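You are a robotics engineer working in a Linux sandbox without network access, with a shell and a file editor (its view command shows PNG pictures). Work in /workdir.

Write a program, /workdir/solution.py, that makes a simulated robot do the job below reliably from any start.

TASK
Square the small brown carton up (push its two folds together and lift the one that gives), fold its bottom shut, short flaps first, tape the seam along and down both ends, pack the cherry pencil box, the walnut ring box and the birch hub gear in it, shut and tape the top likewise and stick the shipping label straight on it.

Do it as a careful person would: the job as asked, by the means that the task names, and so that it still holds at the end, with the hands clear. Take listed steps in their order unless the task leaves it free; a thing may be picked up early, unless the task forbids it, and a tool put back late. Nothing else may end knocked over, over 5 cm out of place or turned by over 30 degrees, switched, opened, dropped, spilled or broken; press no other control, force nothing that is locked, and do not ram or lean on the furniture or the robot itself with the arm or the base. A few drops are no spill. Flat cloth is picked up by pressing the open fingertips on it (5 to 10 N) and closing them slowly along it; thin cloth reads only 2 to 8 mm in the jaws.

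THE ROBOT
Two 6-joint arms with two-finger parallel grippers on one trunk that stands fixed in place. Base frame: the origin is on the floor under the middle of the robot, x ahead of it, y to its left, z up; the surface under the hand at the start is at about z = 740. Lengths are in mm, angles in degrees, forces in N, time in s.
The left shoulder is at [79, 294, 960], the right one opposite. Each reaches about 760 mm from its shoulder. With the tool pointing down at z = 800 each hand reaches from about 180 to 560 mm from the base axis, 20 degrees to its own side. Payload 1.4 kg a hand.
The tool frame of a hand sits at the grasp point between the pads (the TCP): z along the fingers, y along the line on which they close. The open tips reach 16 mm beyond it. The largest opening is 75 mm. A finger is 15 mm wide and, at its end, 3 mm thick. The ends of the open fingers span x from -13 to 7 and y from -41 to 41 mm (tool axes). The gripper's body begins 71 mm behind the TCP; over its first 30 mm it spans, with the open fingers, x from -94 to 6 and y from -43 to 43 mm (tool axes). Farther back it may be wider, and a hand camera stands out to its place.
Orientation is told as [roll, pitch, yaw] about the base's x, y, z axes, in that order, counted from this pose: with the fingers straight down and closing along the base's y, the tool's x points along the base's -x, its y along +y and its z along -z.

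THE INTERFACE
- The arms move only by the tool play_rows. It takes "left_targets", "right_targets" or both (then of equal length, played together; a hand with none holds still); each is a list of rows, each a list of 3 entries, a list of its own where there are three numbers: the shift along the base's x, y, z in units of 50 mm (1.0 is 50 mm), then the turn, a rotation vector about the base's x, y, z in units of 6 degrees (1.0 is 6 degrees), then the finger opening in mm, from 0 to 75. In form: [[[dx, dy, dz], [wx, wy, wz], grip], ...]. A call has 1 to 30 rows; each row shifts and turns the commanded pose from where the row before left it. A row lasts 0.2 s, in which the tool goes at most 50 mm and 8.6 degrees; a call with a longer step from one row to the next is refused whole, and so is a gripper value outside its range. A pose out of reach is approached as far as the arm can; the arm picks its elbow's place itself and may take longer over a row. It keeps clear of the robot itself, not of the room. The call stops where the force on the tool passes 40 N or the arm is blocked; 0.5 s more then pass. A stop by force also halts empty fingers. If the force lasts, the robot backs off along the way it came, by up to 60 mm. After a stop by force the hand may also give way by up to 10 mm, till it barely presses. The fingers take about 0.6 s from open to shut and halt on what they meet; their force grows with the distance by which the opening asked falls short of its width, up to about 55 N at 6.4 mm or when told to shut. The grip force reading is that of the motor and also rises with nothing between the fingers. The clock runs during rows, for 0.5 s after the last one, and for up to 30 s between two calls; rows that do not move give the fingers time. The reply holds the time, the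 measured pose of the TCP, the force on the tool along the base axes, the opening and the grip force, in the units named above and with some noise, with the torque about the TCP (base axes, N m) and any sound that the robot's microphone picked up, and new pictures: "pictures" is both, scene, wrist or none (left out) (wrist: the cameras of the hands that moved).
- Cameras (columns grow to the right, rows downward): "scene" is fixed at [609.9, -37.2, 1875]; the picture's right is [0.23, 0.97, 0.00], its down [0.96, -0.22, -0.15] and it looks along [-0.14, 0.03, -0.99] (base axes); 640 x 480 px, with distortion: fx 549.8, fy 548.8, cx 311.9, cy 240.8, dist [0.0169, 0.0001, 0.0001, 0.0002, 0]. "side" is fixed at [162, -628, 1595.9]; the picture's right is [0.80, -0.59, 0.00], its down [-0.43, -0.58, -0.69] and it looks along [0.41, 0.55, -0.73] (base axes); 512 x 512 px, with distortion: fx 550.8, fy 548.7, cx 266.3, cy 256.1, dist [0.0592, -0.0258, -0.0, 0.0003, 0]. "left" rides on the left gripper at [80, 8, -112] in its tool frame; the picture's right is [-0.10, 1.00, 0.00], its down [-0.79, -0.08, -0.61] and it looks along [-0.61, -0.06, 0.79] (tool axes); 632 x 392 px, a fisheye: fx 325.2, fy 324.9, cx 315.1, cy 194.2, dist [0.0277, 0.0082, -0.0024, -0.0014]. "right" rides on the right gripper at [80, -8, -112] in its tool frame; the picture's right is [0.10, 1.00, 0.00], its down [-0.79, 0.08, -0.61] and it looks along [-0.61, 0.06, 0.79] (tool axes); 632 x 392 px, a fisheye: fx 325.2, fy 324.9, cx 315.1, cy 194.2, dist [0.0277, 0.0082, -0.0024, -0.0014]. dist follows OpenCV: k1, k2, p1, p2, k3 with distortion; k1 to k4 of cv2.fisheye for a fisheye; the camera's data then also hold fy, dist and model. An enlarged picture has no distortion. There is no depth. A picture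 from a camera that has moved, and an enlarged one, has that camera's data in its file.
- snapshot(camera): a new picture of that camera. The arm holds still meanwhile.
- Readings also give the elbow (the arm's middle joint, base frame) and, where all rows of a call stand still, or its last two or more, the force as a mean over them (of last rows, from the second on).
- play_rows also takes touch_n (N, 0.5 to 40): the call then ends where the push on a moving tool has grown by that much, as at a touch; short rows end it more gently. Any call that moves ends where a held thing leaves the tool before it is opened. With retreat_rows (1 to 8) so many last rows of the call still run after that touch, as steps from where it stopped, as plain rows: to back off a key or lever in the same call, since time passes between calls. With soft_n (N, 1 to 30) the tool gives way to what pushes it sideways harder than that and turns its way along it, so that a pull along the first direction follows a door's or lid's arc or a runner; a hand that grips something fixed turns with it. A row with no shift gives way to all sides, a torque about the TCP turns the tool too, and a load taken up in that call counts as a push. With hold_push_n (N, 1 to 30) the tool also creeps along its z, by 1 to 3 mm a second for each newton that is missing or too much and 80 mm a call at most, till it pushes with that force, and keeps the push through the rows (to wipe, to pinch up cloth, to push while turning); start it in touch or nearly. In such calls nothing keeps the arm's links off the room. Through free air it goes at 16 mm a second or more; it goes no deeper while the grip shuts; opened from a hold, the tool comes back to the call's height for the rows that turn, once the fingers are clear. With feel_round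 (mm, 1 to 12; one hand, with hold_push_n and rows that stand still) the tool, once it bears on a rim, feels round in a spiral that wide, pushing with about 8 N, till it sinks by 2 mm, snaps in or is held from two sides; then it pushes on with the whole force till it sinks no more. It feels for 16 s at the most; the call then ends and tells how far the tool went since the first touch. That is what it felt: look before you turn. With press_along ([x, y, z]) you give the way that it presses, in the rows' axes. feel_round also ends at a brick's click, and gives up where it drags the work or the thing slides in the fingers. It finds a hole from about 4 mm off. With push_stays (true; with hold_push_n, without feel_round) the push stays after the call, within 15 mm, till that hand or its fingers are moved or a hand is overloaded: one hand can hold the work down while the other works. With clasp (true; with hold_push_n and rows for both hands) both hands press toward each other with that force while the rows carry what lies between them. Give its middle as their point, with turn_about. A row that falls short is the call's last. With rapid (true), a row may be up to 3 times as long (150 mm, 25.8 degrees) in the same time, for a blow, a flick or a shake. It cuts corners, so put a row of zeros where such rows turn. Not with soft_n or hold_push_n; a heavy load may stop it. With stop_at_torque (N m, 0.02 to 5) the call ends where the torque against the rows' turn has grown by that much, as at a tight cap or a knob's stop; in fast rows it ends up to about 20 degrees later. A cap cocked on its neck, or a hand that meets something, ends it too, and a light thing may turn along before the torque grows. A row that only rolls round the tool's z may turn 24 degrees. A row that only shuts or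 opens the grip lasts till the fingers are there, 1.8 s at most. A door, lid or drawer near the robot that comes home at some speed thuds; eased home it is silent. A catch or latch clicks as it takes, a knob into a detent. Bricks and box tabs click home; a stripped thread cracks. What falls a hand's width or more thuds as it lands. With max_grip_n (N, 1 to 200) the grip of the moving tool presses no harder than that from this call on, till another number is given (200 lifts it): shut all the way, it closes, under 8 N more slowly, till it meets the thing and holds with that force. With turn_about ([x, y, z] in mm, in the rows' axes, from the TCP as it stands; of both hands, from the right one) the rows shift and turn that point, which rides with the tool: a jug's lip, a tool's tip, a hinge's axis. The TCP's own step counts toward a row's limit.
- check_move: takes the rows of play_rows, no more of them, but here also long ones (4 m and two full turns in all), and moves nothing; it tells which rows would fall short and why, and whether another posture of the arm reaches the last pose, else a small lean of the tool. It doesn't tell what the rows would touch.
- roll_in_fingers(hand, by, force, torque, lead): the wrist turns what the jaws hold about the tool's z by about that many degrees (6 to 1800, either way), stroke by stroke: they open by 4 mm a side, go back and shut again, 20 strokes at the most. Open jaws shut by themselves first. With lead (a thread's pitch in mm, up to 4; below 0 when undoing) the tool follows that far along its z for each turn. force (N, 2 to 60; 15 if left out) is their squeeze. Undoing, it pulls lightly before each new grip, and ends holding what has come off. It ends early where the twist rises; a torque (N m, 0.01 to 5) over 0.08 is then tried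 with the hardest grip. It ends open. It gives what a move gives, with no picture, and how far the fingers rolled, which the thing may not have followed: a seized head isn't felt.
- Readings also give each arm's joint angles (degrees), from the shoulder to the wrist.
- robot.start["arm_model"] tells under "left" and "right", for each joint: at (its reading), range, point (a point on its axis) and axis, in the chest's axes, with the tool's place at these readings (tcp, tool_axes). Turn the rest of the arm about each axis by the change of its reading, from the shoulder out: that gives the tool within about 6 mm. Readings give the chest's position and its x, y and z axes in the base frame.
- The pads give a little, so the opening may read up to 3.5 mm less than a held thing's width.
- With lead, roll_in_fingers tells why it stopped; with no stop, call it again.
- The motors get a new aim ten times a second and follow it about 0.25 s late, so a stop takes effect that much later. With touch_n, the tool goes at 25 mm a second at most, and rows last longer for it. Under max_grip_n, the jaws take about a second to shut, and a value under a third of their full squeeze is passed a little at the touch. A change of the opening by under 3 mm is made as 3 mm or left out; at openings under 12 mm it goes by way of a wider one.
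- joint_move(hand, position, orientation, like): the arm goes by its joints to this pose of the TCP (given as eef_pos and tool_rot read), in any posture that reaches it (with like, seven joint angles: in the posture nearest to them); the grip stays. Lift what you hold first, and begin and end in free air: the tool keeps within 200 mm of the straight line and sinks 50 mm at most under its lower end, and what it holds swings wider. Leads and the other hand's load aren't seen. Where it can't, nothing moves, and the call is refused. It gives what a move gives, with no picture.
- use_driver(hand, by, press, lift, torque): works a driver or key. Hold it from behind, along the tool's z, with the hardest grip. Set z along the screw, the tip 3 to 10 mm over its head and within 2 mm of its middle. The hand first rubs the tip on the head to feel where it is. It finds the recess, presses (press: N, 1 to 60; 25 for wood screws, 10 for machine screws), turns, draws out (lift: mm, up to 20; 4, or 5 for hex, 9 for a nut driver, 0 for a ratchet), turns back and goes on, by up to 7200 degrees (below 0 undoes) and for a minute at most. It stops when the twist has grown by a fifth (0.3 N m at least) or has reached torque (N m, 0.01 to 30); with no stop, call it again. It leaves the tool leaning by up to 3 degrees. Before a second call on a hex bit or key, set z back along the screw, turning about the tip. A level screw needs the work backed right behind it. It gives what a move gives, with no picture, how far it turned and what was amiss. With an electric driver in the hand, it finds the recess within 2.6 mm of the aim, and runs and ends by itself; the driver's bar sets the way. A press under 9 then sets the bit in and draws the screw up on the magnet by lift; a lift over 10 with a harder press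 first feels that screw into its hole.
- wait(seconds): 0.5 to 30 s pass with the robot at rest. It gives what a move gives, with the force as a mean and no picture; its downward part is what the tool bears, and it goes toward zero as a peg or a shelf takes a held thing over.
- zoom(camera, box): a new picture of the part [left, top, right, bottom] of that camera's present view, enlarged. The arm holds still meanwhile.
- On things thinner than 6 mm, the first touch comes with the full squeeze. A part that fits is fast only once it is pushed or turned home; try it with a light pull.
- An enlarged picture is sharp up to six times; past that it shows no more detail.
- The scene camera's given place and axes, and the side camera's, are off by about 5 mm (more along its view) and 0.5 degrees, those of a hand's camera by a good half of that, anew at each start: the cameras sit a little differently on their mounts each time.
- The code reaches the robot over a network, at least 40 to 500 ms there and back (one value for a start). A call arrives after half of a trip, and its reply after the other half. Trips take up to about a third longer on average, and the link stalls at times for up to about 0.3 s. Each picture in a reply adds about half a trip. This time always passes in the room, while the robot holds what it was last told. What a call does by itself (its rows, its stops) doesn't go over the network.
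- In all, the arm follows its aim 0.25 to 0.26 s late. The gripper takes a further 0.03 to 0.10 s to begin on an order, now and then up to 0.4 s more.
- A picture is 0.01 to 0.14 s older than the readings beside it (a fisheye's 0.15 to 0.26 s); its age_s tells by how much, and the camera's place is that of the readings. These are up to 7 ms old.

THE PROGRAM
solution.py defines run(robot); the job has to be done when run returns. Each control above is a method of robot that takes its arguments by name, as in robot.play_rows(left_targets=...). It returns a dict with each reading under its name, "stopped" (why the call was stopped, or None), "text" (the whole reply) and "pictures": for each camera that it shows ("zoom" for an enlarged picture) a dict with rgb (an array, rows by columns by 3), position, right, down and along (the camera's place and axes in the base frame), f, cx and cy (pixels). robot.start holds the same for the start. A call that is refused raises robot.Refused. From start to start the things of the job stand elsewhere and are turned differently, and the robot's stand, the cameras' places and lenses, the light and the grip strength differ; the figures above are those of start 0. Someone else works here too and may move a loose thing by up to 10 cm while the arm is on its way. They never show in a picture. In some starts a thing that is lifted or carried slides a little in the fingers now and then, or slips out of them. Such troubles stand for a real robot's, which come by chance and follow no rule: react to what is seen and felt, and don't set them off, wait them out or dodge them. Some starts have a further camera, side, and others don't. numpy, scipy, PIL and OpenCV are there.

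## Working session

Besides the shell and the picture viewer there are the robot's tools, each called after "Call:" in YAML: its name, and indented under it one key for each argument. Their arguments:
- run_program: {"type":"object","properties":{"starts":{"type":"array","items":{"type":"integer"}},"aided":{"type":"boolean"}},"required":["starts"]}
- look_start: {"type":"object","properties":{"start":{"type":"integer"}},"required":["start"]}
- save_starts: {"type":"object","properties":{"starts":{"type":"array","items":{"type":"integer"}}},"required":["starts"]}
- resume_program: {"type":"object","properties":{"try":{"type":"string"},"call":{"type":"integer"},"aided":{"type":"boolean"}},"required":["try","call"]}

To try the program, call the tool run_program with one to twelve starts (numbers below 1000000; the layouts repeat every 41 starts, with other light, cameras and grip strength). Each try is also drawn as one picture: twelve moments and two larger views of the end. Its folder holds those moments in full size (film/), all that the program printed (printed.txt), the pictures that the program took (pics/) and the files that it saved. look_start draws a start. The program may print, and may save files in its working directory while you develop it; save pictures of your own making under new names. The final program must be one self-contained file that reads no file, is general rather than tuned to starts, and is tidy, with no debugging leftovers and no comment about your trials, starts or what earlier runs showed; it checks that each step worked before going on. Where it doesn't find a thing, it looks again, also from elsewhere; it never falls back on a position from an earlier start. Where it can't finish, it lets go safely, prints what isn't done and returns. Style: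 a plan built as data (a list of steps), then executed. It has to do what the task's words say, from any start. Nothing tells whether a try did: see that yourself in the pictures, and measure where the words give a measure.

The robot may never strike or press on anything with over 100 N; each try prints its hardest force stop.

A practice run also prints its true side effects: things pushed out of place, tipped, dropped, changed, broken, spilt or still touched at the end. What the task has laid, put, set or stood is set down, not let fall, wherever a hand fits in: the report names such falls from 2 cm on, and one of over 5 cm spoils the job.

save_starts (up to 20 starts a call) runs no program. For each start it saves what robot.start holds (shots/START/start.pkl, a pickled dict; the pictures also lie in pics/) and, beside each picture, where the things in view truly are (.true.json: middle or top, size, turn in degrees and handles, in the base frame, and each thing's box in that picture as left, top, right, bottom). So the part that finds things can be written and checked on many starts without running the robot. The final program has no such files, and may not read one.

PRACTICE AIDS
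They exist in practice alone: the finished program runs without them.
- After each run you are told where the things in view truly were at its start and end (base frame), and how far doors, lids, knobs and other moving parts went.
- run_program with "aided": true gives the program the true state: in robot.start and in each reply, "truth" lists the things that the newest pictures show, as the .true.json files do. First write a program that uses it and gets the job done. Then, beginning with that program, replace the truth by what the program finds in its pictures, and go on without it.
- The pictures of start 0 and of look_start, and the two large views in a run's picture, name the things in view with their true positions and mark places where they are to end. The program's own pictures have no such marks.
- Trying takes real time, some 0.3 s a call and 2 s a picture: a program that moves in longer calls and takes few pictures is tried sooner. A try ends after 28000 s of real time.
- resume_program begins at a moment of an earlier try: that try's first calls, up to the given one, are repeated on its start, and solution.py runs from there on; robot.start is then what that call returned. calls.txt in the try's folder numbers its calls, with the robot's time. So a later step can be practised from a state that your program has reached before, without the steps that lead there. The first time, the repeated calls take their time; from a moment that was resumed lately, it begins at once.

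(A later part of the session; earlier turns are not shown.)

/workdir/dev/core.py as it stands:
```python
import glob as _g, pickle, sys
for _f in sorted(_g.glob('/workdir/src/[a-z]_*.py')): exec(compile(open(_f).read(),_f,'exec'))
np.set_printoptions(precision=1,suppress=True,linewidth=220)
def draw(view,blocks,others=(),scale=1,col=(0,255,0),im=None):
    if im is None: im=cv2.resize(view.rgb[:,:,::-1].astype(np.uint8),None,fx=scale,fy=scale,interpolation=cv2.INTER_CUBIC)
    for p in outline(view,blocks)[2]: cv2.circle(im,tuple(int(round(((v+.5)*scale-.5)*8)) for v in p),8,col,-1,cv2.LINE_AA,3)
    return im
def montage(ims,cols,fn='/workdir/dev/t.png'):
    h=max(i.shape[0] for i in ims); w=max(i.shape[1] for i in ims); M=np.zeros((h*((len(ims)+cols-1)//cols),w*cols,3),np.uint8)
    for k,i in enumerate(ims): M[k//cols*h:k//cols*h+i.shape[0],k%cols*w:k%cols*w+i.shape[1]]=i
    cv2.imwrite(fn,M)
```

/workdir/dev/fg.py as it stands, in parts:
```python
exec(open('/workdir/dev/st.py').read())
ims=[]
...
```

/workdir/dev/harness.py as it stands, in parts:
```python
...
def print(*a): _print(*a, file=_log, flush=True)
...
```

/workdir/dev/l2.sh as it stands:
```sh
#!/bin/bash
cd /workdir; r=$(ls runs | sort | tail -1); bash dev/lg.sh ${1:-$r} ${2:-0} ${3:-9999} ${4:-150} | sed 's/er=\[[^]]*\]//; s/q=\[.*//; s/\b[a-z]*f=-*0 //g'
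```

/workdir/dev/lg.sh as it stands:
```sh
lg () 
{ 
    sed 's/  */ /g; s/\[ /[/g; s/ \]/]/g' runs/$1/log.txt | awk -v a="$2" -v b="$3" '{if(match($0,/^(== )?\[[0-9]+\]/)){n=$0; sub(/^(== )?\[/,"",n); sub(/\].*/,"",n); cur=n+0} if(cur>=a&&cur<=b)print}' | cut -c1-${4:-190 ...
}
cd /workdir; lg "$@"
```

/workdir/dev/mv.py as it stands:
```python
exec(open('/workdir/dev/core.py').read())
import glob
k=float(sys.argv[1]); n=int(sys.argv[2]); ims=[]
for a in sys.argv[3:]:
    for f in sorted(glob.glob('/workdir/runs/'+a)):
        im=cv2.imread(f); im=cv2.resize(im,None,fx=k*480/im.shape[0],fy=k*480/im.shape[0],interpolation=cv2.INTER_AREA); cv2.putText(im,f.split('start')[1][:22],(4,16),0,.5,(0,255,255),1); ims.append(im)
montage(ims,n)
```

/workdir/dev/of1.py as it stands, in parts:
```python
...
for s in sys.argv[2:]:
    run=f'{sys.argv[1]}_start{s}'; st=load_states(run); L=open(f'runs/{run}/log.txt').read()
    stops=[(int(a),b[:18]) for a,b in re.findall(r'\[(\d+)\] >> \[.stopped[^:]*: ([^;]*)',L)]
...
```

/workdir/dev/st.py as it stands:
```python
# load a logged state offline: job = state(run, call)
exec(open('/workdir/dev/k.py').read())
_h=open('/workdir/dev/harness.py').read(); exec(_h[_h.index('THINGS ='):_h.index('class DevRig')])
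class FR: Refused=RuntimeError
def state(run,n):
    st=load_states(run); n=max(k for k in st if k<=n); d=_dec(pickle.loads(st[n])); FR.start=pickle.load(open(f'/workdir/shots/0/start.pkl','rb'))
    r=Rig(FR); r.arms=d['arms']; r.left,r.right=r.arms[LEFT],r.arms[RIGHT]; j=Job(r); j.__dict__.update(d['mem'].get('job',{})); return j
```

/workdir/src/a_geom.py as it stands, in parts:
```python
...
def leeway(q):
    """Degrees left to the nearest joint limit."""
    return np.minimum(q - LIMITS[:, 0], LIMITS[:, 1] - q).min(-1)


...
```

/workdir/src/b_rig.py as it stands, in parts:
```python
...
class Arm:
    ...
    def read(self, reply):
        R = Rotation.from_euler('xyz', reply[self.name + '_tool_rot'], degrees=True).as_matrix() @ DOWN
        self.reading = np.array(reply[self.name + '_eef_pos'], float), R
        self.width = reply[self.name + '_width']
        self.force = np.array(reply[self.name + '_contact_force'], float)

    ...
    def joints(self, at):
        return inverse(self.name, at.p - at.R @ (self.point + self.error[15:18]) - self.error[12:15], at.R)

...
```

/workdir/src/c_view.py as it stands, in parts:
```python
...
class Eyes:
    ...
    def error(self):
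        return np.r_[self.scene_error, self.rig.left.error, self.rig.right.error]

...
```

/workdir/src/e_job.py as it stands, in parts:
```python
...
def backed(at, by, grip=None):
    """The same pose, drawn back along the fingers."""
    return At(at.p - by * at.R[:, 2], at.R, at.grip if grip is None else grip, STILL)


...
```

```bash
cd /workdir; cat dev/k.py; cat > dev/tmp.py <<'E'
exec(open('/workdir/dev/st.py').read())
import glob
for d in sorted(glob.glob('/workdir/runs/100_start*')):
    run=d.split('/')[-1]
    L=open(d+'/log.txt').read().splitlines()
    k=[i for i,l in enumerate(L) if 'stand it bottom up t' in l][0]
    n=[int(l[1:l.index(']')]) for l in L[k:] if 'pinch t=' in l][0]
    j=state(run,n+3)
    a=j.left
    print(run,n,a.q,a.error[:6],[round(float(a.leeway(backed(a.goal,b))),1) for b in (0,20,40,60,80)],a.joints(backed(a.goal,80)))
E
python3 dev/tmp.py
```

```text
exec(open('/workdir/dev/core.py').read())
def J(h,at): return inverse(h,at.p-at.R@TIP,at.R)
def rep(h,path,grip=0):
    q=np.array([J(h,a) for a in path]); m=np.minimum(q-LIMITS[:,0],LIMITS[:,1]-q).min(0); B=arm_balls(h,q,grip)
    return f"{m.min():4.0f}(J{m.argmin()+1}) t{gap_to_trunk(B).min():4.0f}"
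def lee(h,path): return leeway(np.array([J(h,a) for a in path])).min()
def B0(x=420,y=15,yaw=-70,shear=90,st=ON_FLAPS,f=(0,0,0,0)): return Box((x,y,yaw,shear,*f),st)
100_start45 155 [ 35.9  38.2  54.2  63.5  71.6 -35.2] [ 0.  -0.6  0.5  2.4 -1.6  2.9] [26.9, 23.3, 19.4, 15.1, 10.2] [ 32.5  36.4  40.3  80.2  70.3 -38.4]
100_start46 174 [ 36.3  36.3  58.3  61.2  71.8 -34.7] [-0.5  0.1  0.   2.5 -1.8 -0.1] [29.4, 25.9, 22.1, 18.0, 13.5] [ 32.9  33.5  46.2  77.   70.4 -38. ]
100_start49 114 [ 34.8  40.3  52.7  63.2  71.2 -36.2] [ 0.  -0.1  0.6 -1.3  0.3  0.6] [23.5, 20.0, 16.2, 11.9, 7.1] [ 31.5  38.3  39.4  79.6  69.9 -39.4]
100_start57 166 [ 33.6  37.4  56.1  63.1  70.7 -37.3] [-0.3 -0.1 -0.2 -0.1  1.4 -2.3] [24.8, 21.2, 17.3, 12.9, 8.1] [ 30.1  35.6  42.3  79.8  69.3 -40.8]
100_start58 155 [ 35.1  38.   55.7  62.4  71.3 -35.9] [-0.1 -0.4  0.5  0.6  0.2  4.4] [26.2, 22.7, 18.8, 14.6, 9.9] [ 31.7  35.7  42.7  78.7  69.9 -39.2]
100_start60 164 [ 35.8  36.6  59.   60.3  71.6 -35.3] [0.4 0.3 0.5 1.4 1.2 0.1] [29.1, 25.6, 21.9, 17.9, 13.5] [ 32.4  33.4  47.6  75.9  70.2 -38.6]
100_start64 141 [ 35.   38.5  54.5  63.2  71.2 -36. ] [-0.8  0.3 -0.2  1.2 -2.4  1.7] [26.0, 22.5, 18.6, 14.3, 9.4] [ 31.6  36.6  40.8  79.9  69.9 -39.3]
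100_start65 124 [ 33.4  45.3  43.   68.3  70.6 -37.5] [-0.5 -0.3 -0.3 -3.3 -0.7 -1.4] [16.4, 12.6, 8.1, 2.7, -8.0] [ 30.1  51.3  13.7  92.7  69.3 -40.8]
100_start70 137 [ 35.4  36.6  57.2  62.1  71.4 -35.6] [-0.4 -0.1  0.6  0.8 -2.4  3. ] [26.6, 23.1, 19.2, 15.0, 10.3] [ 32.   34.3  44.3  78.4  70.1 -38.9]
100_start72 115 [ 34.3  43.2  46.6  66.6  71.  -36.7] [-0.5  0.1 -0.  -2.2 -2.3  2.8] [19.2, 15.5, 11.4, 6.5, 0.4] [ 31.   43.7  28.3  85.4  69.7 -39.9]
100_start78 117 [ 35.2  37.3  57.3  61.5  71.3 -35.8] [-0.3  0.2  0.6 -0.  -0.5  3.4] [26.5, 23.0, 19.2, 15.1, 10.5] [ 31.8  34.7  45.1  77.5  70.  -39.1]
100_start79 155 [ 34.6  39.7  53.8  62.8  71.1 -36.4] [ 0.2  0.3  0.1 -0.5  0.4  2.1] [24.7, 21.2, 17.4, 13.2, 8.4] [ 31.2  37.5  40.7  79.1  69.8 -39.7]
```

```bash
cd /workdir; grep -n "stays shut" runs/100_start70/log.txt | head; grep -A14 "see that the .* stays shut t" runs/100_start70/log.txt | cut -c1-220 | tail -22; cat src/i_turn.py | sed -n 1,45p; sed -n '/^class Eyes/,$p' src/c_view.py
```

```text
173:== [350] 13 see that the bottom stays shut t=703.0
176:Could not see that the bottom stays shut: the flaps have sprung open.
181:Could not see that the bottom stays shut: the flaps have sprung open.
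186:Could not see that the bottom stays shut: the flaps have sprung open.
== [350] 13 see that the bottom stays shut t=703.0
[352] fit True [425.1 -38 -41.9 86.4 90 89.8 47.4 89.7] d=[0.6 3.1 0.1 -1.3] cnt=[[247, 213]] |s|=0.7 err [-5.5 1.4 0.5] 0.1
    C [376.0, -93.0, 866.0] yaw -42.0 tilt 90 bbf=90 fbf=90 lbf=91 rbf=90 ftf=2 rtf=1 lw=88 rw=88
Could not see that the bottom stays shut: the flaps have sprung open.
[364] fit True [425.7 -38.5 -42 87 84.1 87.2 46.2 87.8] d=[0.7 -0.5 -0.1 0.7] cnt=[[240, 204], [170, 117], [157, 147]] |s|=1.6 err [-4.3 0.3 0.5] 0.0
    C [376.0, -93.0, 866.0] yaw -42.0 tilt 90 bbf=90 fbf=90 lbf=91 rbf=90 ftf=2 rtf=1 lw=88 rw=88
[366] fit True [425 -38.1 -41.9 86.4 84.1 87.1 45.6 87.8] d=[-0.8 0.4 0.1 -0.6] cnt=[[244, 211]] |s|=0.4 err [-5.5 1.2 0.5] 0.1
    C [376.0, -93.0, 866.0] yaw -42.0 tilt 90 bbf=90 fbf=90 lbf=91 rbf=90 ftf=2 bw=92 lw=88 rw=88
Could not see that the bottom stays shut: the flaps have sprung open.
[378] fit True [425.7 -38.5 -42 86.9 83.9 86.5 46 87.3] d=[0.7 -0.4 -0 0.5] cnt=[[242, 206], [168, 117], [158, 148]] |s|=1.3 err [-4.4 0.4 0.5] 0.0
    C [376.0, -93.0, 866.0] yaw -42.0 tilt 90 bbf=90 fbf=90 lbf=91 rbf=90 ftf=2 rtf=1 lw=88 rw=88
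[380] fit True [424.9 -38.2 -41.9 86.4 83.9 86.4 45.3 87.2] d=[-0.7 0.3 0.1 -0.6] cnt=[[242, 209]] |s|=0.4 err [-5.5 1.1 0.5] 0.1
    C [376.0, -93.0, 866.0] yaw -42.0 tilt 90 bbf=90 fbf=90 lbf=91 rbf=90 ftf=2 rtf=1 lw=88 rw=88
Could not see that the bottom stays shut: the flaps have sprung open.
== GAVE UP

# ----------------------------------------------------------------------------- turning the carton over

TURNING = 415, 15, -85                                  # where the carton is turned over and packed
PIVOT, CLASP = 88.0, 9.0                                # how far from its taped bottom it is clasped to swing, and how hard
HANGING = vec(128, 146)                                 # each hand's height for that: the left rides up, the right down
TIP_CORNERS = vec(*itertools.product((-5.5, 5.5), (-1.5, 1.5), (-1.5,)))


def pivots(place, height, rolls, out=0, force=0):
    """A corner of each hand's shut fingertips on an end of the carton; the hands are rolled about the line between them."""
    u, w, poses = heading(place[2]), heading(place[2] + 90), {}
    for hand, up, roll, toward, twist in zip(HANDS, height * np.ones(2), rolls, (45, 34), (0, 25)):
        inward = SIDE[hand] * u
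        R = turn(roll * u) @ aim(tan(toward) * inward - Z, -w) @ turn(twist * Z)
        corner = max(TIP_CORNERS @ R.T, key=inward.dot)
        poses[hand] = At(vec(*place[:2], TABLE + up) - (LENGTH / 2 + BOARD + 2 + out) * inward - corner, R, 0, force * inward)
    return poses


def clasp(job, height, rolls, aside=0):
    """Takes the carton between the fingertips, so far aside from the middle of its ends."""
    def place(box):
        return vec(*box.at(0, aside)[:2], box.yaw)

    held = place(job.approach(lambda box: pivots(place(box), height + 25, rolls, 32), shear=2))
    job.move(10, **pivots(held, height, rolls, 15))
    job.rig.settle(*HANDS)
    job.move(5, **pivots(held, height, rolls))
    job.move(rows=5, **pivots(held, height, rolls, force=CLASP)); job.hung('clasp')
    return held


def carry(job, *poses):
    job.move(12, 4, **together(*poses)); job.hung('carry')
    if norm(job.left.now.p - job.right.now.p) < LENGTH - 15:
        raise Fault('the carton is not between the fingertips')


def unclasp(job, height, rolls):
    job.move(5, **pivots(TURNING, height - 3, rolls, force=CLASP - 1)); job.hung('down')
    job.move(rows=5, **pivots(TURNING, height, rolls))
    job.move(10, **together(pivots(TURNING, height + 3, rolls, 15), pivots(TURNING, height + 20, rolls, 35)))
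    job.box = job.box.but(**dict(zip(NUMBERS, TURNING)))

class Eyes:
    """Takes pictures, finds things in them, and learns on the way how the cameras and the arms are off."""

    PART = {'scene': slice(0, 6), LEFT: slice(6, 27), RIGHT: slice(27, 48)}

    def __init__(self, rig):
        self.rig, self.scene_error = rig, np.zeros(6)
        self.doubt = linalg.block_diag(np.diag(vec(4, 4, 7, 0.4, 0.4, 0.4) ** 2), rig.left.doubt(), rig.right.doubt())
        self.scene = View(rig.robot.start['pictures']['scene'])

    @property
    def error(self):
        return np.r_[self.scene_error, self.rig.left.error, self.rig.right.error]

    def forget(self, hand):
        """The passing joint offsets do not outlast a long move."""
        passing = self.PART[hand].start + np.arange(6, 12)
        self.doubt[passing], self.doubt[:, passing] = 0, 0
        self.doubt[passing, passing] = Arm.DOUBT[6:12] ** 2
        self.rig.arms[hand].believe(self.rig.arms[hand].error * (np.arange(21) // 6 != 1))

    def look(self, camera='scene', around=None, size=None, at_cargo=False):
        """A new view; that of the scene camera may be enlarged to show so many millimetres around a point."""
        self.rig.rest()
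        if around is None:
            view = View(self.rig.call('snapshot', camera=camera)['pictures'][camera])
        else:
            whole = self.scene
            half = min(size / 2 * whole.f[0] / norm(around - whole.eye), whole.size[1] / 2) * whole.size / whole.size[1]
            middle = np.clip(whole.project(around), half, whole.size - half)
            box = [int(v) for v in (*(middle - half), *(middle + half))]
            view = View(self.rig.call('zoom', camera=camera, box=box)['pictures']['zoom'])

        def placement(error):
            if camera == 'scene':
                return view.eye + error[:3], turn(error[3:6]) @ view.axes
            arm, error = self.rig.arms[camera], error[self.PART[camera]]
            (tcp, R), (read_tcp, read_R) = arm.pose(error=error), arm.reading
            return tcp + R @ read_R.T @ (view.eye - read_tcp), R @ turn(error[18:]) @ read_R.T @ view.axes

        eye, axes = placement(self.error)
        nudged = [placement(self.error + d) for d in 0.01 * np.eye(48)]
        view.response = np.array([np.r_[e - eye, turn_of(a @ axes.T)] for e, a in nudged]).T / 0.01
        view.eye, view.axes, view.error = eye, axes, self.error
        for hand, arm in self.rig.arms.items():
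            tcp, R = arm.pose()
            if hand == camera:
                for hull in gripper_hulls(arm.width):
                    view.hide(tcp + hull @ R.T)
            else:
                view.hide_balls(arm_balls(hand, arm.angles(), arm.width) + (0, 0, 0, 4))
            if arm.cargo is not None and not at_cargo:
                view.hide_balls(placed(arm.cargo, tcp, R))
        return view.without([PLATFORM, HEAD])

    def updated(self, view):
        move = view.response @ (self.error - view.error)
        return view.moved(move[:3], move[3:])

    def locate(self, views, model, guesses, spread, least=0.55, **options):
        """The model's numbers that fit the views best, or None where they do not show it."""
        spread, n = np.array(spread, float), len(spread)
        root = np.linalg.cholesky(self.doubt + 1e-9 * np.eye(48))
        U, S, Vt = np.linalg.svd(np.vstack([view.response for view in views]) @ root, full_matrices=False)
        views = [self.updated(view) for view in views]
        fits = [(guess, *fit(views, model, guess, spread, U * S, **options)) for guess in np.array(guesses, float)]
        guess, s, covariance, counts = max(fits, key=lambda f: f[3].sum(0) @ (-0.5, 1) - f[1] @ f[1] / 2)
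        shown, on_edge = counts.T
        self.last = s, covariance, counts
        if on_edge.sum() < max(12, least * shown.sum()):
            return None
        if (on_edge >= (least - 0.1) * shown - 5).all() and norm(s[n:]) < 3 + len(s[n:]) ** 0.5:
            basis = root @ Vt.T
            self.learn(basis @ s[n:], basis @ (np.eye(len(S)) - covariance[n:, n:]) @ basis.T)
        return guess + spread * s[:n]

    def learn(self, change, gain):
        error = self.error + change
        self.scene_error, self.doubt = error[:6], self.doubt - gain
        for hand, arm in self.rig.arms.items():
            arm.believe(error[self.PART[hand]])

    def touched(self, hand, level, point=TIP, doubt=1.2):
        """Learns from a touch that this point of the tool is at this height."""
        def height(error):
            tcp, R = self.rig.arms[hand].pose(error=error[self.PART[hand]])
            return (tcp + R @ point)[2]

        self.rig.rest()
        miss = level - height(self.error)
        slope = np.array([height(self.error + d) - height(self.error) for d in 0.01 * np.eye(48)]) / 0.01
        along, variance = self.doubt @ slope, slope @ self.doubt @ slope + doubt ** 2
        if abs(miss) < 4 * variance ** 0.5 + 3:
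            self.learn(along * miss / variance, np.outer(along, along) / variance)
        return miss

    def vantage(self, hand, target, blocks, sights=(), distance=(290, 430), height=(35, 85)):
        """Joint angles near the present ones from which the hand's camera sees the target from a new side."""
        random, n = np.random.default_rng(len(sights)), 6000
        rise = random.uniform(*height, (n, 1))
        sight = cos(rise) * heading(random.uniform(-180, 180, n)) - sin(rise) * Z
        R = aim(sight, random.normal(size=(n, 3))) @ turn(24 * Y)
        q = inverse(hand, target - random.uniform(*distance, (n, 1)) * sight - R @ vec(80, 8 * SIDE[hand], -112), R)
        cost = np.abs((q - self.rig.arms[hand].q) * RATES).max(1) + np.where(leeway(q) < 8, np.inf, 0)
        for other in sights:
            cost += 4 * np.maximum(35 - np.degrees(np.arccos(np.clip(sight @ other, -1, 1))), 0)
        best = np.argsort(cost)[:min(300, np.isfinite(cost).sum())]
        free = best[self.rig.gap(hand, q[best], 75, blocks) > 40]
        if not len(free):
            raise Fault(f'the {hand} hand finds no place to look from')
        return q[free[0]], sight[free[0]]
```

```bash
cd /workdir; sed -n '45,$p' src/i_turn.py; sed -n '1,/^class Eyes/p' src/c_view.py
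```

```text
def bring_to_turning(job):
    def ease(rolls):
        return min(job.ease(hand, [at], 0, []) for height, out in ((120, 0), (145, 32))
                   for hand, at in pivots(job.box.numbers[:3], height, rolls, out).items())

    if job.box.stance == ON_FLAPS and (np.abs(job.box.numbers[:3] - TURNING) > (25, 25, 8)).any():
        rolls = max((vec(left, right) for left in (-3, -10, 5) for right in range(50, 80, 4)), key=ease)
        start = clasp(job, 120, rolls)
        carry(job, *(pivots(start + t * (TURNING - start), 131, rolls + t * ((0, 35) - rolls), force=CLASP) for t in (0, 0.5, 1)))
        unclasp(job, 120, (0, 35))


def tape_is_up(job, hand):
    """Whether the hand's camera sees the tape's colour high on the end before it, rather than low."""
    view = job.eyes.look(hand)
    low, high = (np.median(sample(view.image(tint), view.project(np.array(
        [job.box.at(-SIDE[hand] * (LENGTH / 2 + BOARD), across, up) for across in range(-12, 13, 4)])))) for up in (-82, 56))
    print('   tape', hand, low * 100, high * 100)
    return high > max(low + 0.04, 0.22)


def turn_over(job):
    """Lifts the carton between two fingertips near its open rim, so that its taped bottom swings down by its weight.
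    Rolling the hands against each other frees it where it sticks."""
    start = clasp(job, FLAP + HEIGHT + BOARD - PIVOT, (0, 12), 5)
    carry(job, pivots(start, HANGING, (10, 20), force=CLASP), pivots(TURNING, HANGING, (45, 48), force=CLASP))
    for force in (CLASP, CLASP - 1):
        carry(job, *(pivots(TURNING, HANGING, rolls, force=force) for rolls in ((25, 60), (45, 40), (30, 48))))
    unclasp(job, PIVOT, (30, 48))
    job.box = Box((*TURNING, 90, 0, 0, 0, 0), UPRIGHT)
    job.find_box(*HANDS, shear=3, left=5, right=5)
    if any(tape_is_up(job, hand) for hand in HANDS):
        raise Fault('the carton is still bottom up')


# ----------------------------------------------------------------------------- pictures

class View:
    """A picture and its camera."""

    def __init__(self, picture):
        self.rgb = np.asarray(picture['rgb'], np.float32)
        self.eye = np.array(picture['position'], float)
        self.axes = np.c_[picture['right'], picture['down'], picture['along']]
        self.f, self.centre = vec(picture['f'], picture.get('fy', picture['f'])), vec(picture['cx'], picture['cy'])
        self.fisheye = picture.get('model') == 'fisheye'
        self.dist = np.array(picture.get('dist', np.zeros(5)), float)
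        self.size = vec(*self.rgb.shape[1::-1])
        self.hidden = np.zeros(self.rgb.shape[:2], np.uint8)
        self.images = {}

    def image(self, kind):
        if kind not in self.images:
            self.images[kind] = kind(self.rgb)
        return self.images[kind]

    def moved(self, shift, spin):
        view = copy.copy(self)
        view.eye, view.axes = self.eye + shift, turn(spin) @ self.axes
        return view

    def bend(self, r):
        k = self.dist
        if self.fisheye:
            r = np.arctan(r)
            return r * (1 + r ** 2 * (k[0] + r ** 2 * (k[1] + r ** 2 * (k[2] + r ** 2 * k[3]))))
        return r * (1 + r ** 2 * k[0] + np.minimum(r, 1) ** 4 * k[1])

    def project(self, points):
        p = (points - self.eye) @ self.axes
        flat = p[..., :2] / np.maximum(p[..., 2:], 1e-3)
        r = norm(flat)[..., None] + 1e-9
        return self.centre + self.f * flat * self.bend(r) / r

    def rays(self, pixels):
        bent = (pixels - self.centre) / self.f
        table = tan(np.linspace(0, 80, 400))
        r = norm(bent)[..., None] + 1e-9
        flat = bent * np.interp(r, self.bend(table), table) / r
        return unit(np.concatenate([flat, np.ones_like(r)], -1)) @ self.axes.T

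    def on_level(self, pixels, z):
        rays = self.rays(pixels)
        return self.eye + rays * (z - self.eye[2]) / rays[..., 2:]

    def hide(self, points):
        """Marks the part of the picture that these points span as hidden."""
        if ((points - self.eye) @ self.axes[:, 2] > 5).all():
            hull = cv2.convexHull(np.clip(self.project(points), -5000, 5000).astype(np.int32))
            cv2.fillConvexPoly(self.hidden, hull, 1)
            cv2.polylines(self.hidden, [hull], True, 1, 7)

    def hide_balls(self, balls):
        ring = np.array([heading(a) for a in range(0, 360, 30)]) @ self.axes.T
        for ball in balls:
            self.hide(ball[:3] + ball[3] * ring)

    def without(self, blocks):
        view = copy.copy(self)
        view.hidden = self.hidden.copy()
        for block in blocks:
            view.hide(block.corners())
        return view

    def shows(self, pixels, border=4):
        inside = ((pixels > border) & (pixels < self.size - border)).all(-1)
        return inside & (sample(self.hidden, pixels) == 0)


def gripper_hulls(opening):
    """Corner points of both fingers and of the gripper's body, in tool axes."""
    finger = np.array([(x, y + opening / 2, z) for z, xs, ys in ((16, (-10, 4), (0, 3)), (-15, (-22, 5), (0, 13)),
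                                                                 (-55, (-60, 7), (0, 28)), (-71, (-60, 7), (0, 28)))
                       for x in xs for y in ys])
    body = np.array([(x, y, z) for x in (-60, 8) for y in (-46, -15, 15, 46) for z in (-66, -110)], float)
    return finger, finger * (1, -1, 1), body


def sample(image, pixels):
    flat = pixels.reshape(-1, 2)
    values = ndimage.map_coordinates(image, flat.T[::-1], order=1, mode='nearest')
    return values.reshape(pixels.shape[:-1])


def tint(rgb):
    """How much redder than blue each pixel is, counted from the grey of the table and the robot."""
    rgb = cv2.GaussianBlur(rgb, (0, 0), 0.7)
    excess = (rgb[..., 0] - rgb[..., 2]) / (rgb.sum(-1) + 25)
    return excess - np.percentile(excess[rgb.sum(-1) > 120], 15)


def warmth(rgb):
    """Card and wood against grey things."""
    return np.clip((tint(rgb) - 0.03) / 0.16, 0, 1)


def faint_warmth(rgb):
    return np.minimum(2.2 * warmth(rgb), 1)


def redness(rgb):
    rgb = cv2.GaussianBlur(rgb, (0, 0), 0.7)
    return np.clip((rgb @ vec(1, -2, 1) / (rgb.sum(-1) + 25) - 0.06) / 0.22, 0, 1)


def lightness(rgb):
    """Paper against darker things, with the print taken out."""
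    return np.log(cv2.morphologyEx(cv2.GaussianBlur(rgb.mean(-1), (0, 0), 0.7), cv2.MORPH_CLOSE, np.ones((5, 5))) + 5) / 0.3


def coolness(rgb):
    """The grey table against the walls, the floor and the next table."""
    rgb = cv2.GaussianBlur(rgb, (0, 0), 1)
    return (rgb[..., 2] - rgb[..., 1]) / (rgb.sum(-1) + 25) / 0.04


def paleness(rgb):
    """Paper against the table and darker things, with the print taken out."""
    light = cv2.morphologyEx(cv2.GaussianBlur(rgb.min(-1), (0, 0), 0.7), cv2.MORPH_CLOSE, np.ones((5, 5)))
    return np.clip(light / np.percentile(light, 99.7) * 2.2 - 1.1, 0, 1)


def outline(view, blocks, step=7, whole=False):
    """Points on the blocks' outline, whole or as far as it shows: block, local place, pixel, outward direction."""
    which, local, pixels, outward = [], [], [], []
    for i, block in enumerate(blocks):
        eye = (view.eye - block.c) @ block.axes / block.half
        for k, a, b in itertools.product(range(3), (-1, 1), (-1, 1)):
            if (a * eye[k - 1] > 1) == (b * eye[k - 2] > 1):
                continue
            n = int(min(2 * block.half[k] * view.f[0] / norm(view.eye - block.c) / step, 30))
            if n == 0:
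                continue
            edge = np.roll(np.c_[np.linspace(-1, 1, n + 2)[1:-1], np.full(n, b), np.full(n, a)], k, 1)
            px = view.project(block.points(edge))
            across = unit(view.project(block.points(edge) + block.axes[:, k]) - px + 1e-12) @ [[0, 1], [-1, 0]]
            inner = view.project(block.points(edge * np.roll([1, 0.99, 0.99], k)))
            across *= np.sign(((px - inner) * across).sum(-1, keepdims=True))
            which, local, pixels, outward = which + [i] * n, local + [edge], pixels + [px], outward + [across]
    if not which:
        return np.zeros(0, int), np.zeros((0, 3)), np.zeros((0, 2)), np.zeros((0, 2))
    which, local, pixels, outward = np.array(which), np.vstack(local), np.vstack(pixels), np.vstack(outward)
    free = view.shows(pixels) | whole
    for reach in (1.5, 4):
        rays = view.rays(pixels + reach * outward)
        for block in blocks:
            free &= np.isinf(block.depth(view.eye, rays))
    return which[free], local[free], pixels[free], outward[free]


def located(blocks, which, local):
    c, half, axes = (np.array([getattr(b, name) for b in blocks])[which] for name in ('c', 'half', 'axes'))
    return c + (axes @ (local * half)[..., None])[..., 0]


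def edges_near(image, pixels, outward, reach):
    """For each point, how far outward the image steps down most within its reach, and by how much."""
    steps = np.arange(-1, 1.001, 0.5 / (reach.max(initial=0) + 4)) * (reach.max(initial=0) + 4)
    profile = sample(image, pixels[:, None] + steps[:, None] * outward[:, None])
    drop = ndimage.correlate1d(profile, np.r_[1, 2, 3, 3, 3, 2, 0, -2, -3, -3, -3, -2, -1] / 14, mode='nearest')
    far = np.abs(steps) / (reach[:, None] + 3)
    best = np.clip(np.where(far < 1, drop * (1 - 0.4 * far ** 2), -1).argmax(1), 1, len(steps) - 2)
    before, peak, after = (drop[np.arange(len(best)), best + k] for k in (-1, 0, 1))
    return steps[best] + 0.5 * np.clip((after - before) / (4 * peak - 2 * before - 2 * after + 1e-6), -1, 1), peak


def search(views, model, guesses, shifts, kind=warmth, step=8):
    """How well the best of the guesses does, each shifted over the table (its first two numbers), and that one."""
    best = -1, guesses[0]
    for guess in guesses:
        blocks, total, count = model(guess), np.zeros(len(shifts)), 5
        for view in views:
            which, local, _, outward = outline(view, blocks, np.interp(step, (5, 8), (4.5, 12)), whole=True)
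            points, across = located(blocks, which, local) + shifts[:, None], 0.8 * step * outward @ view.axes[:, :2].T
            inner, outer = view.project(points - across), view.project(points + across)
            drop = np.clip(sample(view.image(kind), inner) - sample(view.image(kind), outer), -1, 1)
            total, count = total + np.where(view.shows(inner) & view.shows(outer), drop, 0.3).sum(1), count + len(which)
        if total.max() / count > best[0]:
            best = total.max() / count, np.r_[guess[:2] + shifts[total.argmax(), :2], guess[2:]]
    return best


def fit(views, model, guess, spread, sway, kind=warmth):
    """Moves a model's outline onto the edges in the views, whose cameras may move as sway allows.

    The unknowns are counted in standard deviations. Returns them, their covariance, and for each view
    how many points of the outline it shows and how many of those lie on an edge."""
    n = len(guess)

    def scene(s):
        moves = (sway @ s[n:]).reshape(-1, 6)
        return model(guess + spread * s[:n]), [view.moved(move[:3], move[3:]) for view, move in zip(views, moves)]

    def shifts(s):
        blocks, moved = scene(s)
        return np.concatenate([((view.project(located(blocks, *m[:2])) - m[2]) * m[3]).sum(-1)
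                               for view, m in zip(moved, marks)])

    s = np.zeros(n + sway.shape[1])
    for wide in (1.5, 1, 0.5, 0.25, 0.1, 0):
        blocks, moved = scene(s)
        marks = [outline(view, blocks) for view in moved]
        cuts = np.cumsum([len(m[0]) for m in marks])[:-1]
        J = np.stack([shifts(s + d) / 0.01 for d in 0.01 * np.eye(len(s))], -1)
        blur = np.hypot(0.7, 0.7 * np.concatenate([view.f[0] / norm(located(blocks, *m[:2]) - view.eye)
                                                   for view, m in zip(moved, marks)]))
        reach = np.clip(wide * norm(J), 2 * blur, 40)
        found = [edges_near(view.image(kind), m[2], m[3], r) for view, m, r in zip(views, marks, np.split(reach, cuts))]
        offset, strength = (np.concatenate(f) for f in zip(*found))
        step = np.zeros(len(s))
        for scale in np.geomspace(reach, np.maximum(1.5 * blur, reach / 4), 6):
            weight = np.clip(2.5 * strength - 0.4, 0, 1) / (1 + ((J @ step - offset) / scale) ** 2) ** 2 / (5 * blur ** 2)
            H = J.T @ (weight[:, None] * J) + np.eye(len(s))
            step = np.linalg.solve(H, J.T @ (weight * offset) - s)
        s = s + step
    on_edge = np.split((strength > 0.25) & (np.abs(J @ step - offset) < 2.2 * blur), cuts)
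    return s, np.linalg.inv(H), np.array([(len(e), e.sum()) for e in on_edge])


class Eyes:
```

```bash
cd /workdir; cat dev/nf.py; python3 dev/nf.py 100 45 46 49 57 58 60 64 70 72 78 79 | cut -c1-330
```

```text
import re,sys
for s in sys.argv[2:]:
    L=open(f'/workdir/runs/{sys.argv[1]}_start{s}/log.txt').read().splitlines(); out=''; top=False
    for i,l in enumerate(L):
        if l.startswith('== ') and 'fold the' in l: top='top shut' in l; out+=f"\n{s} {'TOP' if top else 'BOT'}:"
        m=re.match(r'\[(\d+)\] (push (\S+) skew (\S+)|near (\S+)|far) t=',l)
        if m:
            C=next((x for x in L[i:i+6] if x.startswith('    C ')),''); d=dict(re.findall(r'(\w+)=(-?\d+)',C)); k='t' if top else 'b'
            near,far=(d.get('btf'),d.get('ftf')) if top else (d.get('fbf'),d.get('bbf'))
            tag=f'[{m[1]}]far' if m[2]=='far' else f'F{m[3]}' if m[3] else f'N{float(m[5]):.0f}'
            out+=f" {tag}:{near}/{far},{d.get('l'+k+'f')}/{d.get('r'+k+'f')},{d.get('bw') if top else d.get('lw')}"
        if l.startswith('Could not fold'): out+=' X\n     '
    print(out.replace('None','?'),end='')

45 BOT: [261]far:-1/63,90/89,87 F8.5:24/64,90/89,87 N61:61/46,90/88,88 N93:90/45,90/90,88
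45 TOP: [589]far:1/63,91/87,92 F8.5:25/65,91/88,92 N63:61/46,91/89,92 N93:90/45,91/90,92
46 BOT: [282]far:-1/64,88/89,88 F8.5:26/65,88/89,89 N62:67/47,89/88,89 N93:90/46,90/90,89
49 BOT: [222]far:-1/64,90/88,90 F8.5:32/65,90/88,90 N59:71/48,90/89,90 N93:90/46,90/90,90
49 TOP: [546]far:1/64,89/88,90 F8.5:31/64,89/88,90 N59:46/62,89/88,90 X
      [588]far:23/64,89/88,90 F8.5:47/61,89/88,90 N69:47/58,89/88,90 X
      [628]far:25/64,89/88,90 F8.5:47/61,89/88,90 N69:47/61,89/88,90 X
      [668]far:26/64,89/88,90 F8.5:48/62,89/88,90 N69:49/59,89/88,90 X
     
57 BOT: [272]far:-1/64,90/88,89 F8.5:26/65,90/88,89 N61:66/47,90/88,89 N93:90/46,90/90,89
57 TOP: [589]far:0/63,91/88,91 F8.5:26/64,91/88,91 N62:63/46,91/88,91 N93:90/45,91/90,91
58 BOT: [269]far:-1/63,89/89,88 F8.5:27/65,89/89,88 N62:63/46,89/89,87 N93:90/45,90/90,87
58 TOP: [590]far:1/63,90/87,92 F8.5:25/65,90/88,92 N62:61/46,90/89,92 N93:89/45,90/90,92
60 BOT: [251]far:-1/64,89/88,89 F8.5:28/65,89/88,90 N62:65/48,89/88,90 N93:90/47,90/90,90
60 TOP: [582]far:1/64,90/88,90 F8.5:28/65,90/88,90 N62:64/47,90/88,90 N93:90/47,90/90,90
64 BOT: [247]far:-1/63,92/89,88 F8.5:28/64,92/89,88 N61:64/47,92/88,88 N93:90/46,92/90,88
64 TOP: [576]far:1/64,92/87,92 F8.5:27/65,92/87,92 N61:65/47,92/89,92 N93:90/46,92/90,92
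70 BOT: [243]far:-1/64,91/89,87 F8.5:24/64,91/89,87 N61:62/46,91/89,88 N93:90/45,91/90,87
72 BOT: [238]far:-1/63,88/88,89 F8.5:26/64,88/88,90 N61:65/46,88/88,90 N93:90/45,90/90,90
72 TOP: [546]far:1/63,89/88,90 F8.5:26/64,89/88,90 N61:64/46,89/88,90 N93:90/45,90/90,90
78 BOT: [227]far:-1/64,90/89,87 F8.5:27/65,90/89,87 N62:65/47,90/89,88 N93:90/46,90/90,87
78 TOP: [549]far:1/64,91/87,92 F8.5:26/65,91/88,92 N62:62/47,91/89,92 N93:90/46,91/90,92
79 BOT: [269]far:-1/63,90/89,88 F8.5:26/64,90/89,88 N62:64/46,90/88,88 N93:90/45,90/90,88
79 TOP: [609]far:1/63,91/87,92 F8.5:26/64,91/87,92 N62:59/45,91/88,92 N93:90/44,91/90,92
```

```bash
cd /workdir; bash dev/l2.sh 100_start46 345 385 220 | head -70; ls runs/100_start46/ | grep -E '^v3[5-8]'; for s in 45 57 58 60 64 72 78 79 49 70 46; do echo $s; grep -E '^\[[0-9]+\] (top|end) ' runs/100_start$s/log.txt | cut -c1-120; done
```

```text
[354] wall [125.8 -1.7 -7.9] er [-0.1 0 -0.1] F [5.8 1.3 -8.7]
== [355] 11 tape the bottom's seam along and down both ends t=None
[358] over [104.8 0.4 25.4] er [0.9 -0.5 0.1] F [4.4 3.2 -0.5]
 [359] >> ['heard: rip']
 beyond 0 -0.667693852415141 [-0.6 -2.8 0.7]
 [361] >> ['heard: rip']
[362] top [56.5 -5.7 15.6] er [-0.2 -1.9 -0.9] F [3 0.9 3.7]
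[367] edge t=590.8
 l p=[427.8 17.2 925.3] e=[1.6 -2.2 3.3]  F=[-1.5 -1.8 17.8] w=0.0 
 r p=[474.9 -103.8 932.8] e=[4.4 -10.8 2.3]  F=[3.4 0.1 1.8] w=21.8 
 C [385.0, -119.0, 866.0] yaw -41.0 tilt 90 bbf=90 fbf=90 lbf=90 rbf=90 btf=-1 ltf=-1 bw=91 lw=89 rw=89
 [369] >> ['heard: snap, rip']
[370] end [-105.7 -0 15.9] er [-0 1.3 0.8] F [2.1 -2.1 -0.2]
[374] round [-125.2 2.3 -4.3] er [0.7 0.9 0] F [0.3 0.3 -1.2]
 [375] >> ['heard: rip']
 beyond 0 2.085600050149929 [2.2 -0.7 7.7]
[376] left [-125 0.9 -2.3] er [0.7 0.5 -0.3] F [-7.1 0.5 -3.3]
 C [387.0, -118.0, 866.0] yaw -41.0 tilt 90 bbf=90 fbf=90 lbf=90 rbf=90 btf=1 ltf=-1 bw=91 lw=89 rw=89
Could not tape the bottom's seam along and down both ends: the tape has been cut too soon.
 [381] >> ['heard: snap']
v355_wall.pkl
v355_wall.png
v363_top.pkl
v363_top.png
v371_end.pkl
v371_end.png
v377_left.pkl
v377_left.png
45
[338] top [60.2 4.1 13.8] er [0.4 -2.6 -1.2] F [2 2.3 5.3]
[346] end [-105.3 0.3 13.5] er [-0.1 -0.1 0.5] F [3.4 -2.1 0.1]
[661] top [60.4 2.9 14.3] er [0.3 -2.1 -1.1] F [3.2 2.1 4.8]
[669] end [-104.9 0.2 14.5] er [-0.2 0 0.3] F [2.9 -2.7 0.9]
57
[344] top [56.5 -5.5 15.5] er [-0.4 -2 -0.9] F [3.6 3.1 5.4]
[352] end [-104.2 -2.7 15.9] er [-0.7 0.2 1.1] F [3.2 -4.1 -1.1]
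[662] top [59 2.7 14.9] er [0 -2.2 -0.9] F [3.4 2 5.5]
[670] end [-100.7 -0.7 15.3] er [-0.3 -0.7 0.2] F [3.3 -2.6 1.4]
58
[345] top [61.3 -2.6 13.9] er [-0.1 -2.6 -1.1] F [3.2 2.7 4.9]
[353] end [-100.2 -1.9 14.3] er [-0.8 -0.4 0.7] F [2.9 -2.2 -0.3]
[663] top [62.7 2.6 14.4] er [0.3 -2.8 -1.2] F [2.8 2.6 4.8]
[671] end [-102.2 -2.3 14.3] er [-0.5 -0.7 0.4] F [3.7 -2.9 0.8]
60
[322] top [60.1 1.9 14] er [0 -1.9 -0.9] F [4.3 2.6 7.1]
[330] end [-101.7 -3.2 13.4] er [-0.6 -0.5 0.1] F [1.9 -0.3 3.1]
[661] top [60.8 1.8 14.2] er [0.1 -2.2 -0.9] F [3.4 2.8 5]
[669] end [-97.3 -0.1 13.8] er [-0.3 -0.5 0.3] F [3.2 -3.5 2.2]
64
[316] top [57.7 3.5 15] er [0.1 -1.9 -1.3] F [2.9 2 6.2]
[324] end [-102.3 -0.2 16.3] er [-0.5 -0.5 -0.1] F [3.8 -3.2 -0.3]
[648] top [54.4 1.9 14.1] er [0.3 -1.9 -0.9] F [3.7 2.7 4.6]
[656] end [-98.8 -3.6 14.8] er [-0.4 -0.4 0.1] F [3.5 -2.4 2.3]
72
[307] top [62.2 0.4 13.7] er [0.2 -2.5 -1.5] F [3.9 2 6.9]
[315] end [-104.3 0.5 14] er [0.2 0.4 0.4] F [0.8 -0.2 3.2]
[621] top [61.4 1.9 14.5] er [0.2 -2.1 -0.8] F [2.9 2.3 5.6]
[629] end [-101.9 0.3 14] er [-0.1 -0.2 0.3] F [2.9 -3.3 1.6]
78
[305] top [59.5 0.1 14.4] er [0.2 -2 -1.2] F [4 2.8 6.6]
[313] end [-101.3 0.5 15.5] er [-0.3 -0.4 0.3] F [2.6 -3.7 -0.1]
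[625] top [60.3 1.7 14.5] er [0.4 -2.2 -1.1] F [3.5 1.4 5]
[633] end [-98.5 -1.6 16.2] er [-0.5 -1.2 0.1] F [3.6 -3.1 1.7]
79
[349] top [63.4 2.4 14.3] er [0.5 -3 -1] F [4.2 2.5 6.1]
[357] end [-102.6 -3.5 15.3] er [0.1 -0.1 -0.1] F [3.4 -2.6 -0.2]
[686] top [63.9 3.5 14.4] er [0.6 -2.9 -1] F [4 2.6 5.5]
[694] end [-100.6 -3.2 14.4] er [-0.3 -0.5 0.1] F [2.9 -2.6 2.5]
49
[296] top [60.1 -0.2 14.9] er [0.1 -2.4 -1] F [3.9 2.9 5.8]
[304] end [-106.4 -0.5 15.1] er [-0 0.4 0.2] F [0.2 -0.1 2.5]
70
[315] top [61.3 2.1 13.9] er [0.5 -2.3 -0.9] F [4 2.4 6.6]
[323] end [-101.2 -3.8 13.7] er [-0.7 -0.7 -0.1] F [2.3 -2.2 1.9]
46
[362] top [56.5 -5.7 15.6] er [-0.2 -1.9 -0.9] F [3 0.9 3.7]
[370] end [-105.7 -0 15.9] er [-0 1.3 0.8] F [2.1 -2.1 -0.2]
[465] top [62.8 -2.2 15.2] er [0.2 -2.9 -1.1] F [3.8 2.9 5.4]
[473] end [-96.5 -4.1 14.1] er [-0.8 -0.4 0.3] F [0.7 -2 0.1]
[554] top [53.7 -4.7 15.2] er [-0.7 -2 -0.7] F [3.3 3.3 4.9]
[562] end [-116.7 -0.7 6.9] er [-1.1 2.6 2.3] F [0.6 -2.2 -3.1]
```

```bash
cd /workdir; cat src/d_things.py | grep -n -A8 GUN
```

```text
36:GUN = Thing('tape gun', redness, [Block((-89, -17.5, 29), (127, 21, 30)), *drum((36, 8.5, 54), 37.5, 1)],
37-            [standing(-89, -17.5, (128, 22, 46)), *drum((36, 8.5, 29), 54, 58, n=4), standing(122, -36, (64, 54, 58))],
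38-            [(x, -17.5, 29, 19) for x in (-137, -110, -80, -50)] + [(141.5, -50.5, z, 13) for z in (14, 31, 48)]
39-            + [(36 + 30 * cos(a), 8.5 + 30 * sin(a), 31, 28) for a in range(0, 360, 60)] + [(110, -25, 22, 22)],
40-            width=22, weight=3.8, middle=(25, 0, 30))
41-PENCIL_BOX = Thing('pencil box', warmth, [standing(0, 0, (150, 48, 34))],
42-                   balls=[(x, 0, 17, 29) for x in range(-54, 55, 27)], width=48, weight=1, middle=(0, 0, 17), period=180)
43-RING_BOX = Thing('ring box', warmth, [standing(0, 0, (52, 52, 40))],
44-                 balls=[(0, 0, 20, 38)], width=52, weight=0.5, middle=(0, 0, 20), period=90)
```

```bash
cd /workdir; python3 dev/mv.py 1 2 '100_start46/v363_top.png' '100_start46/v371_end.png' '100_start57/v345_top.png' '100_start57/v353_end.png'
```

```text
(no output)
```

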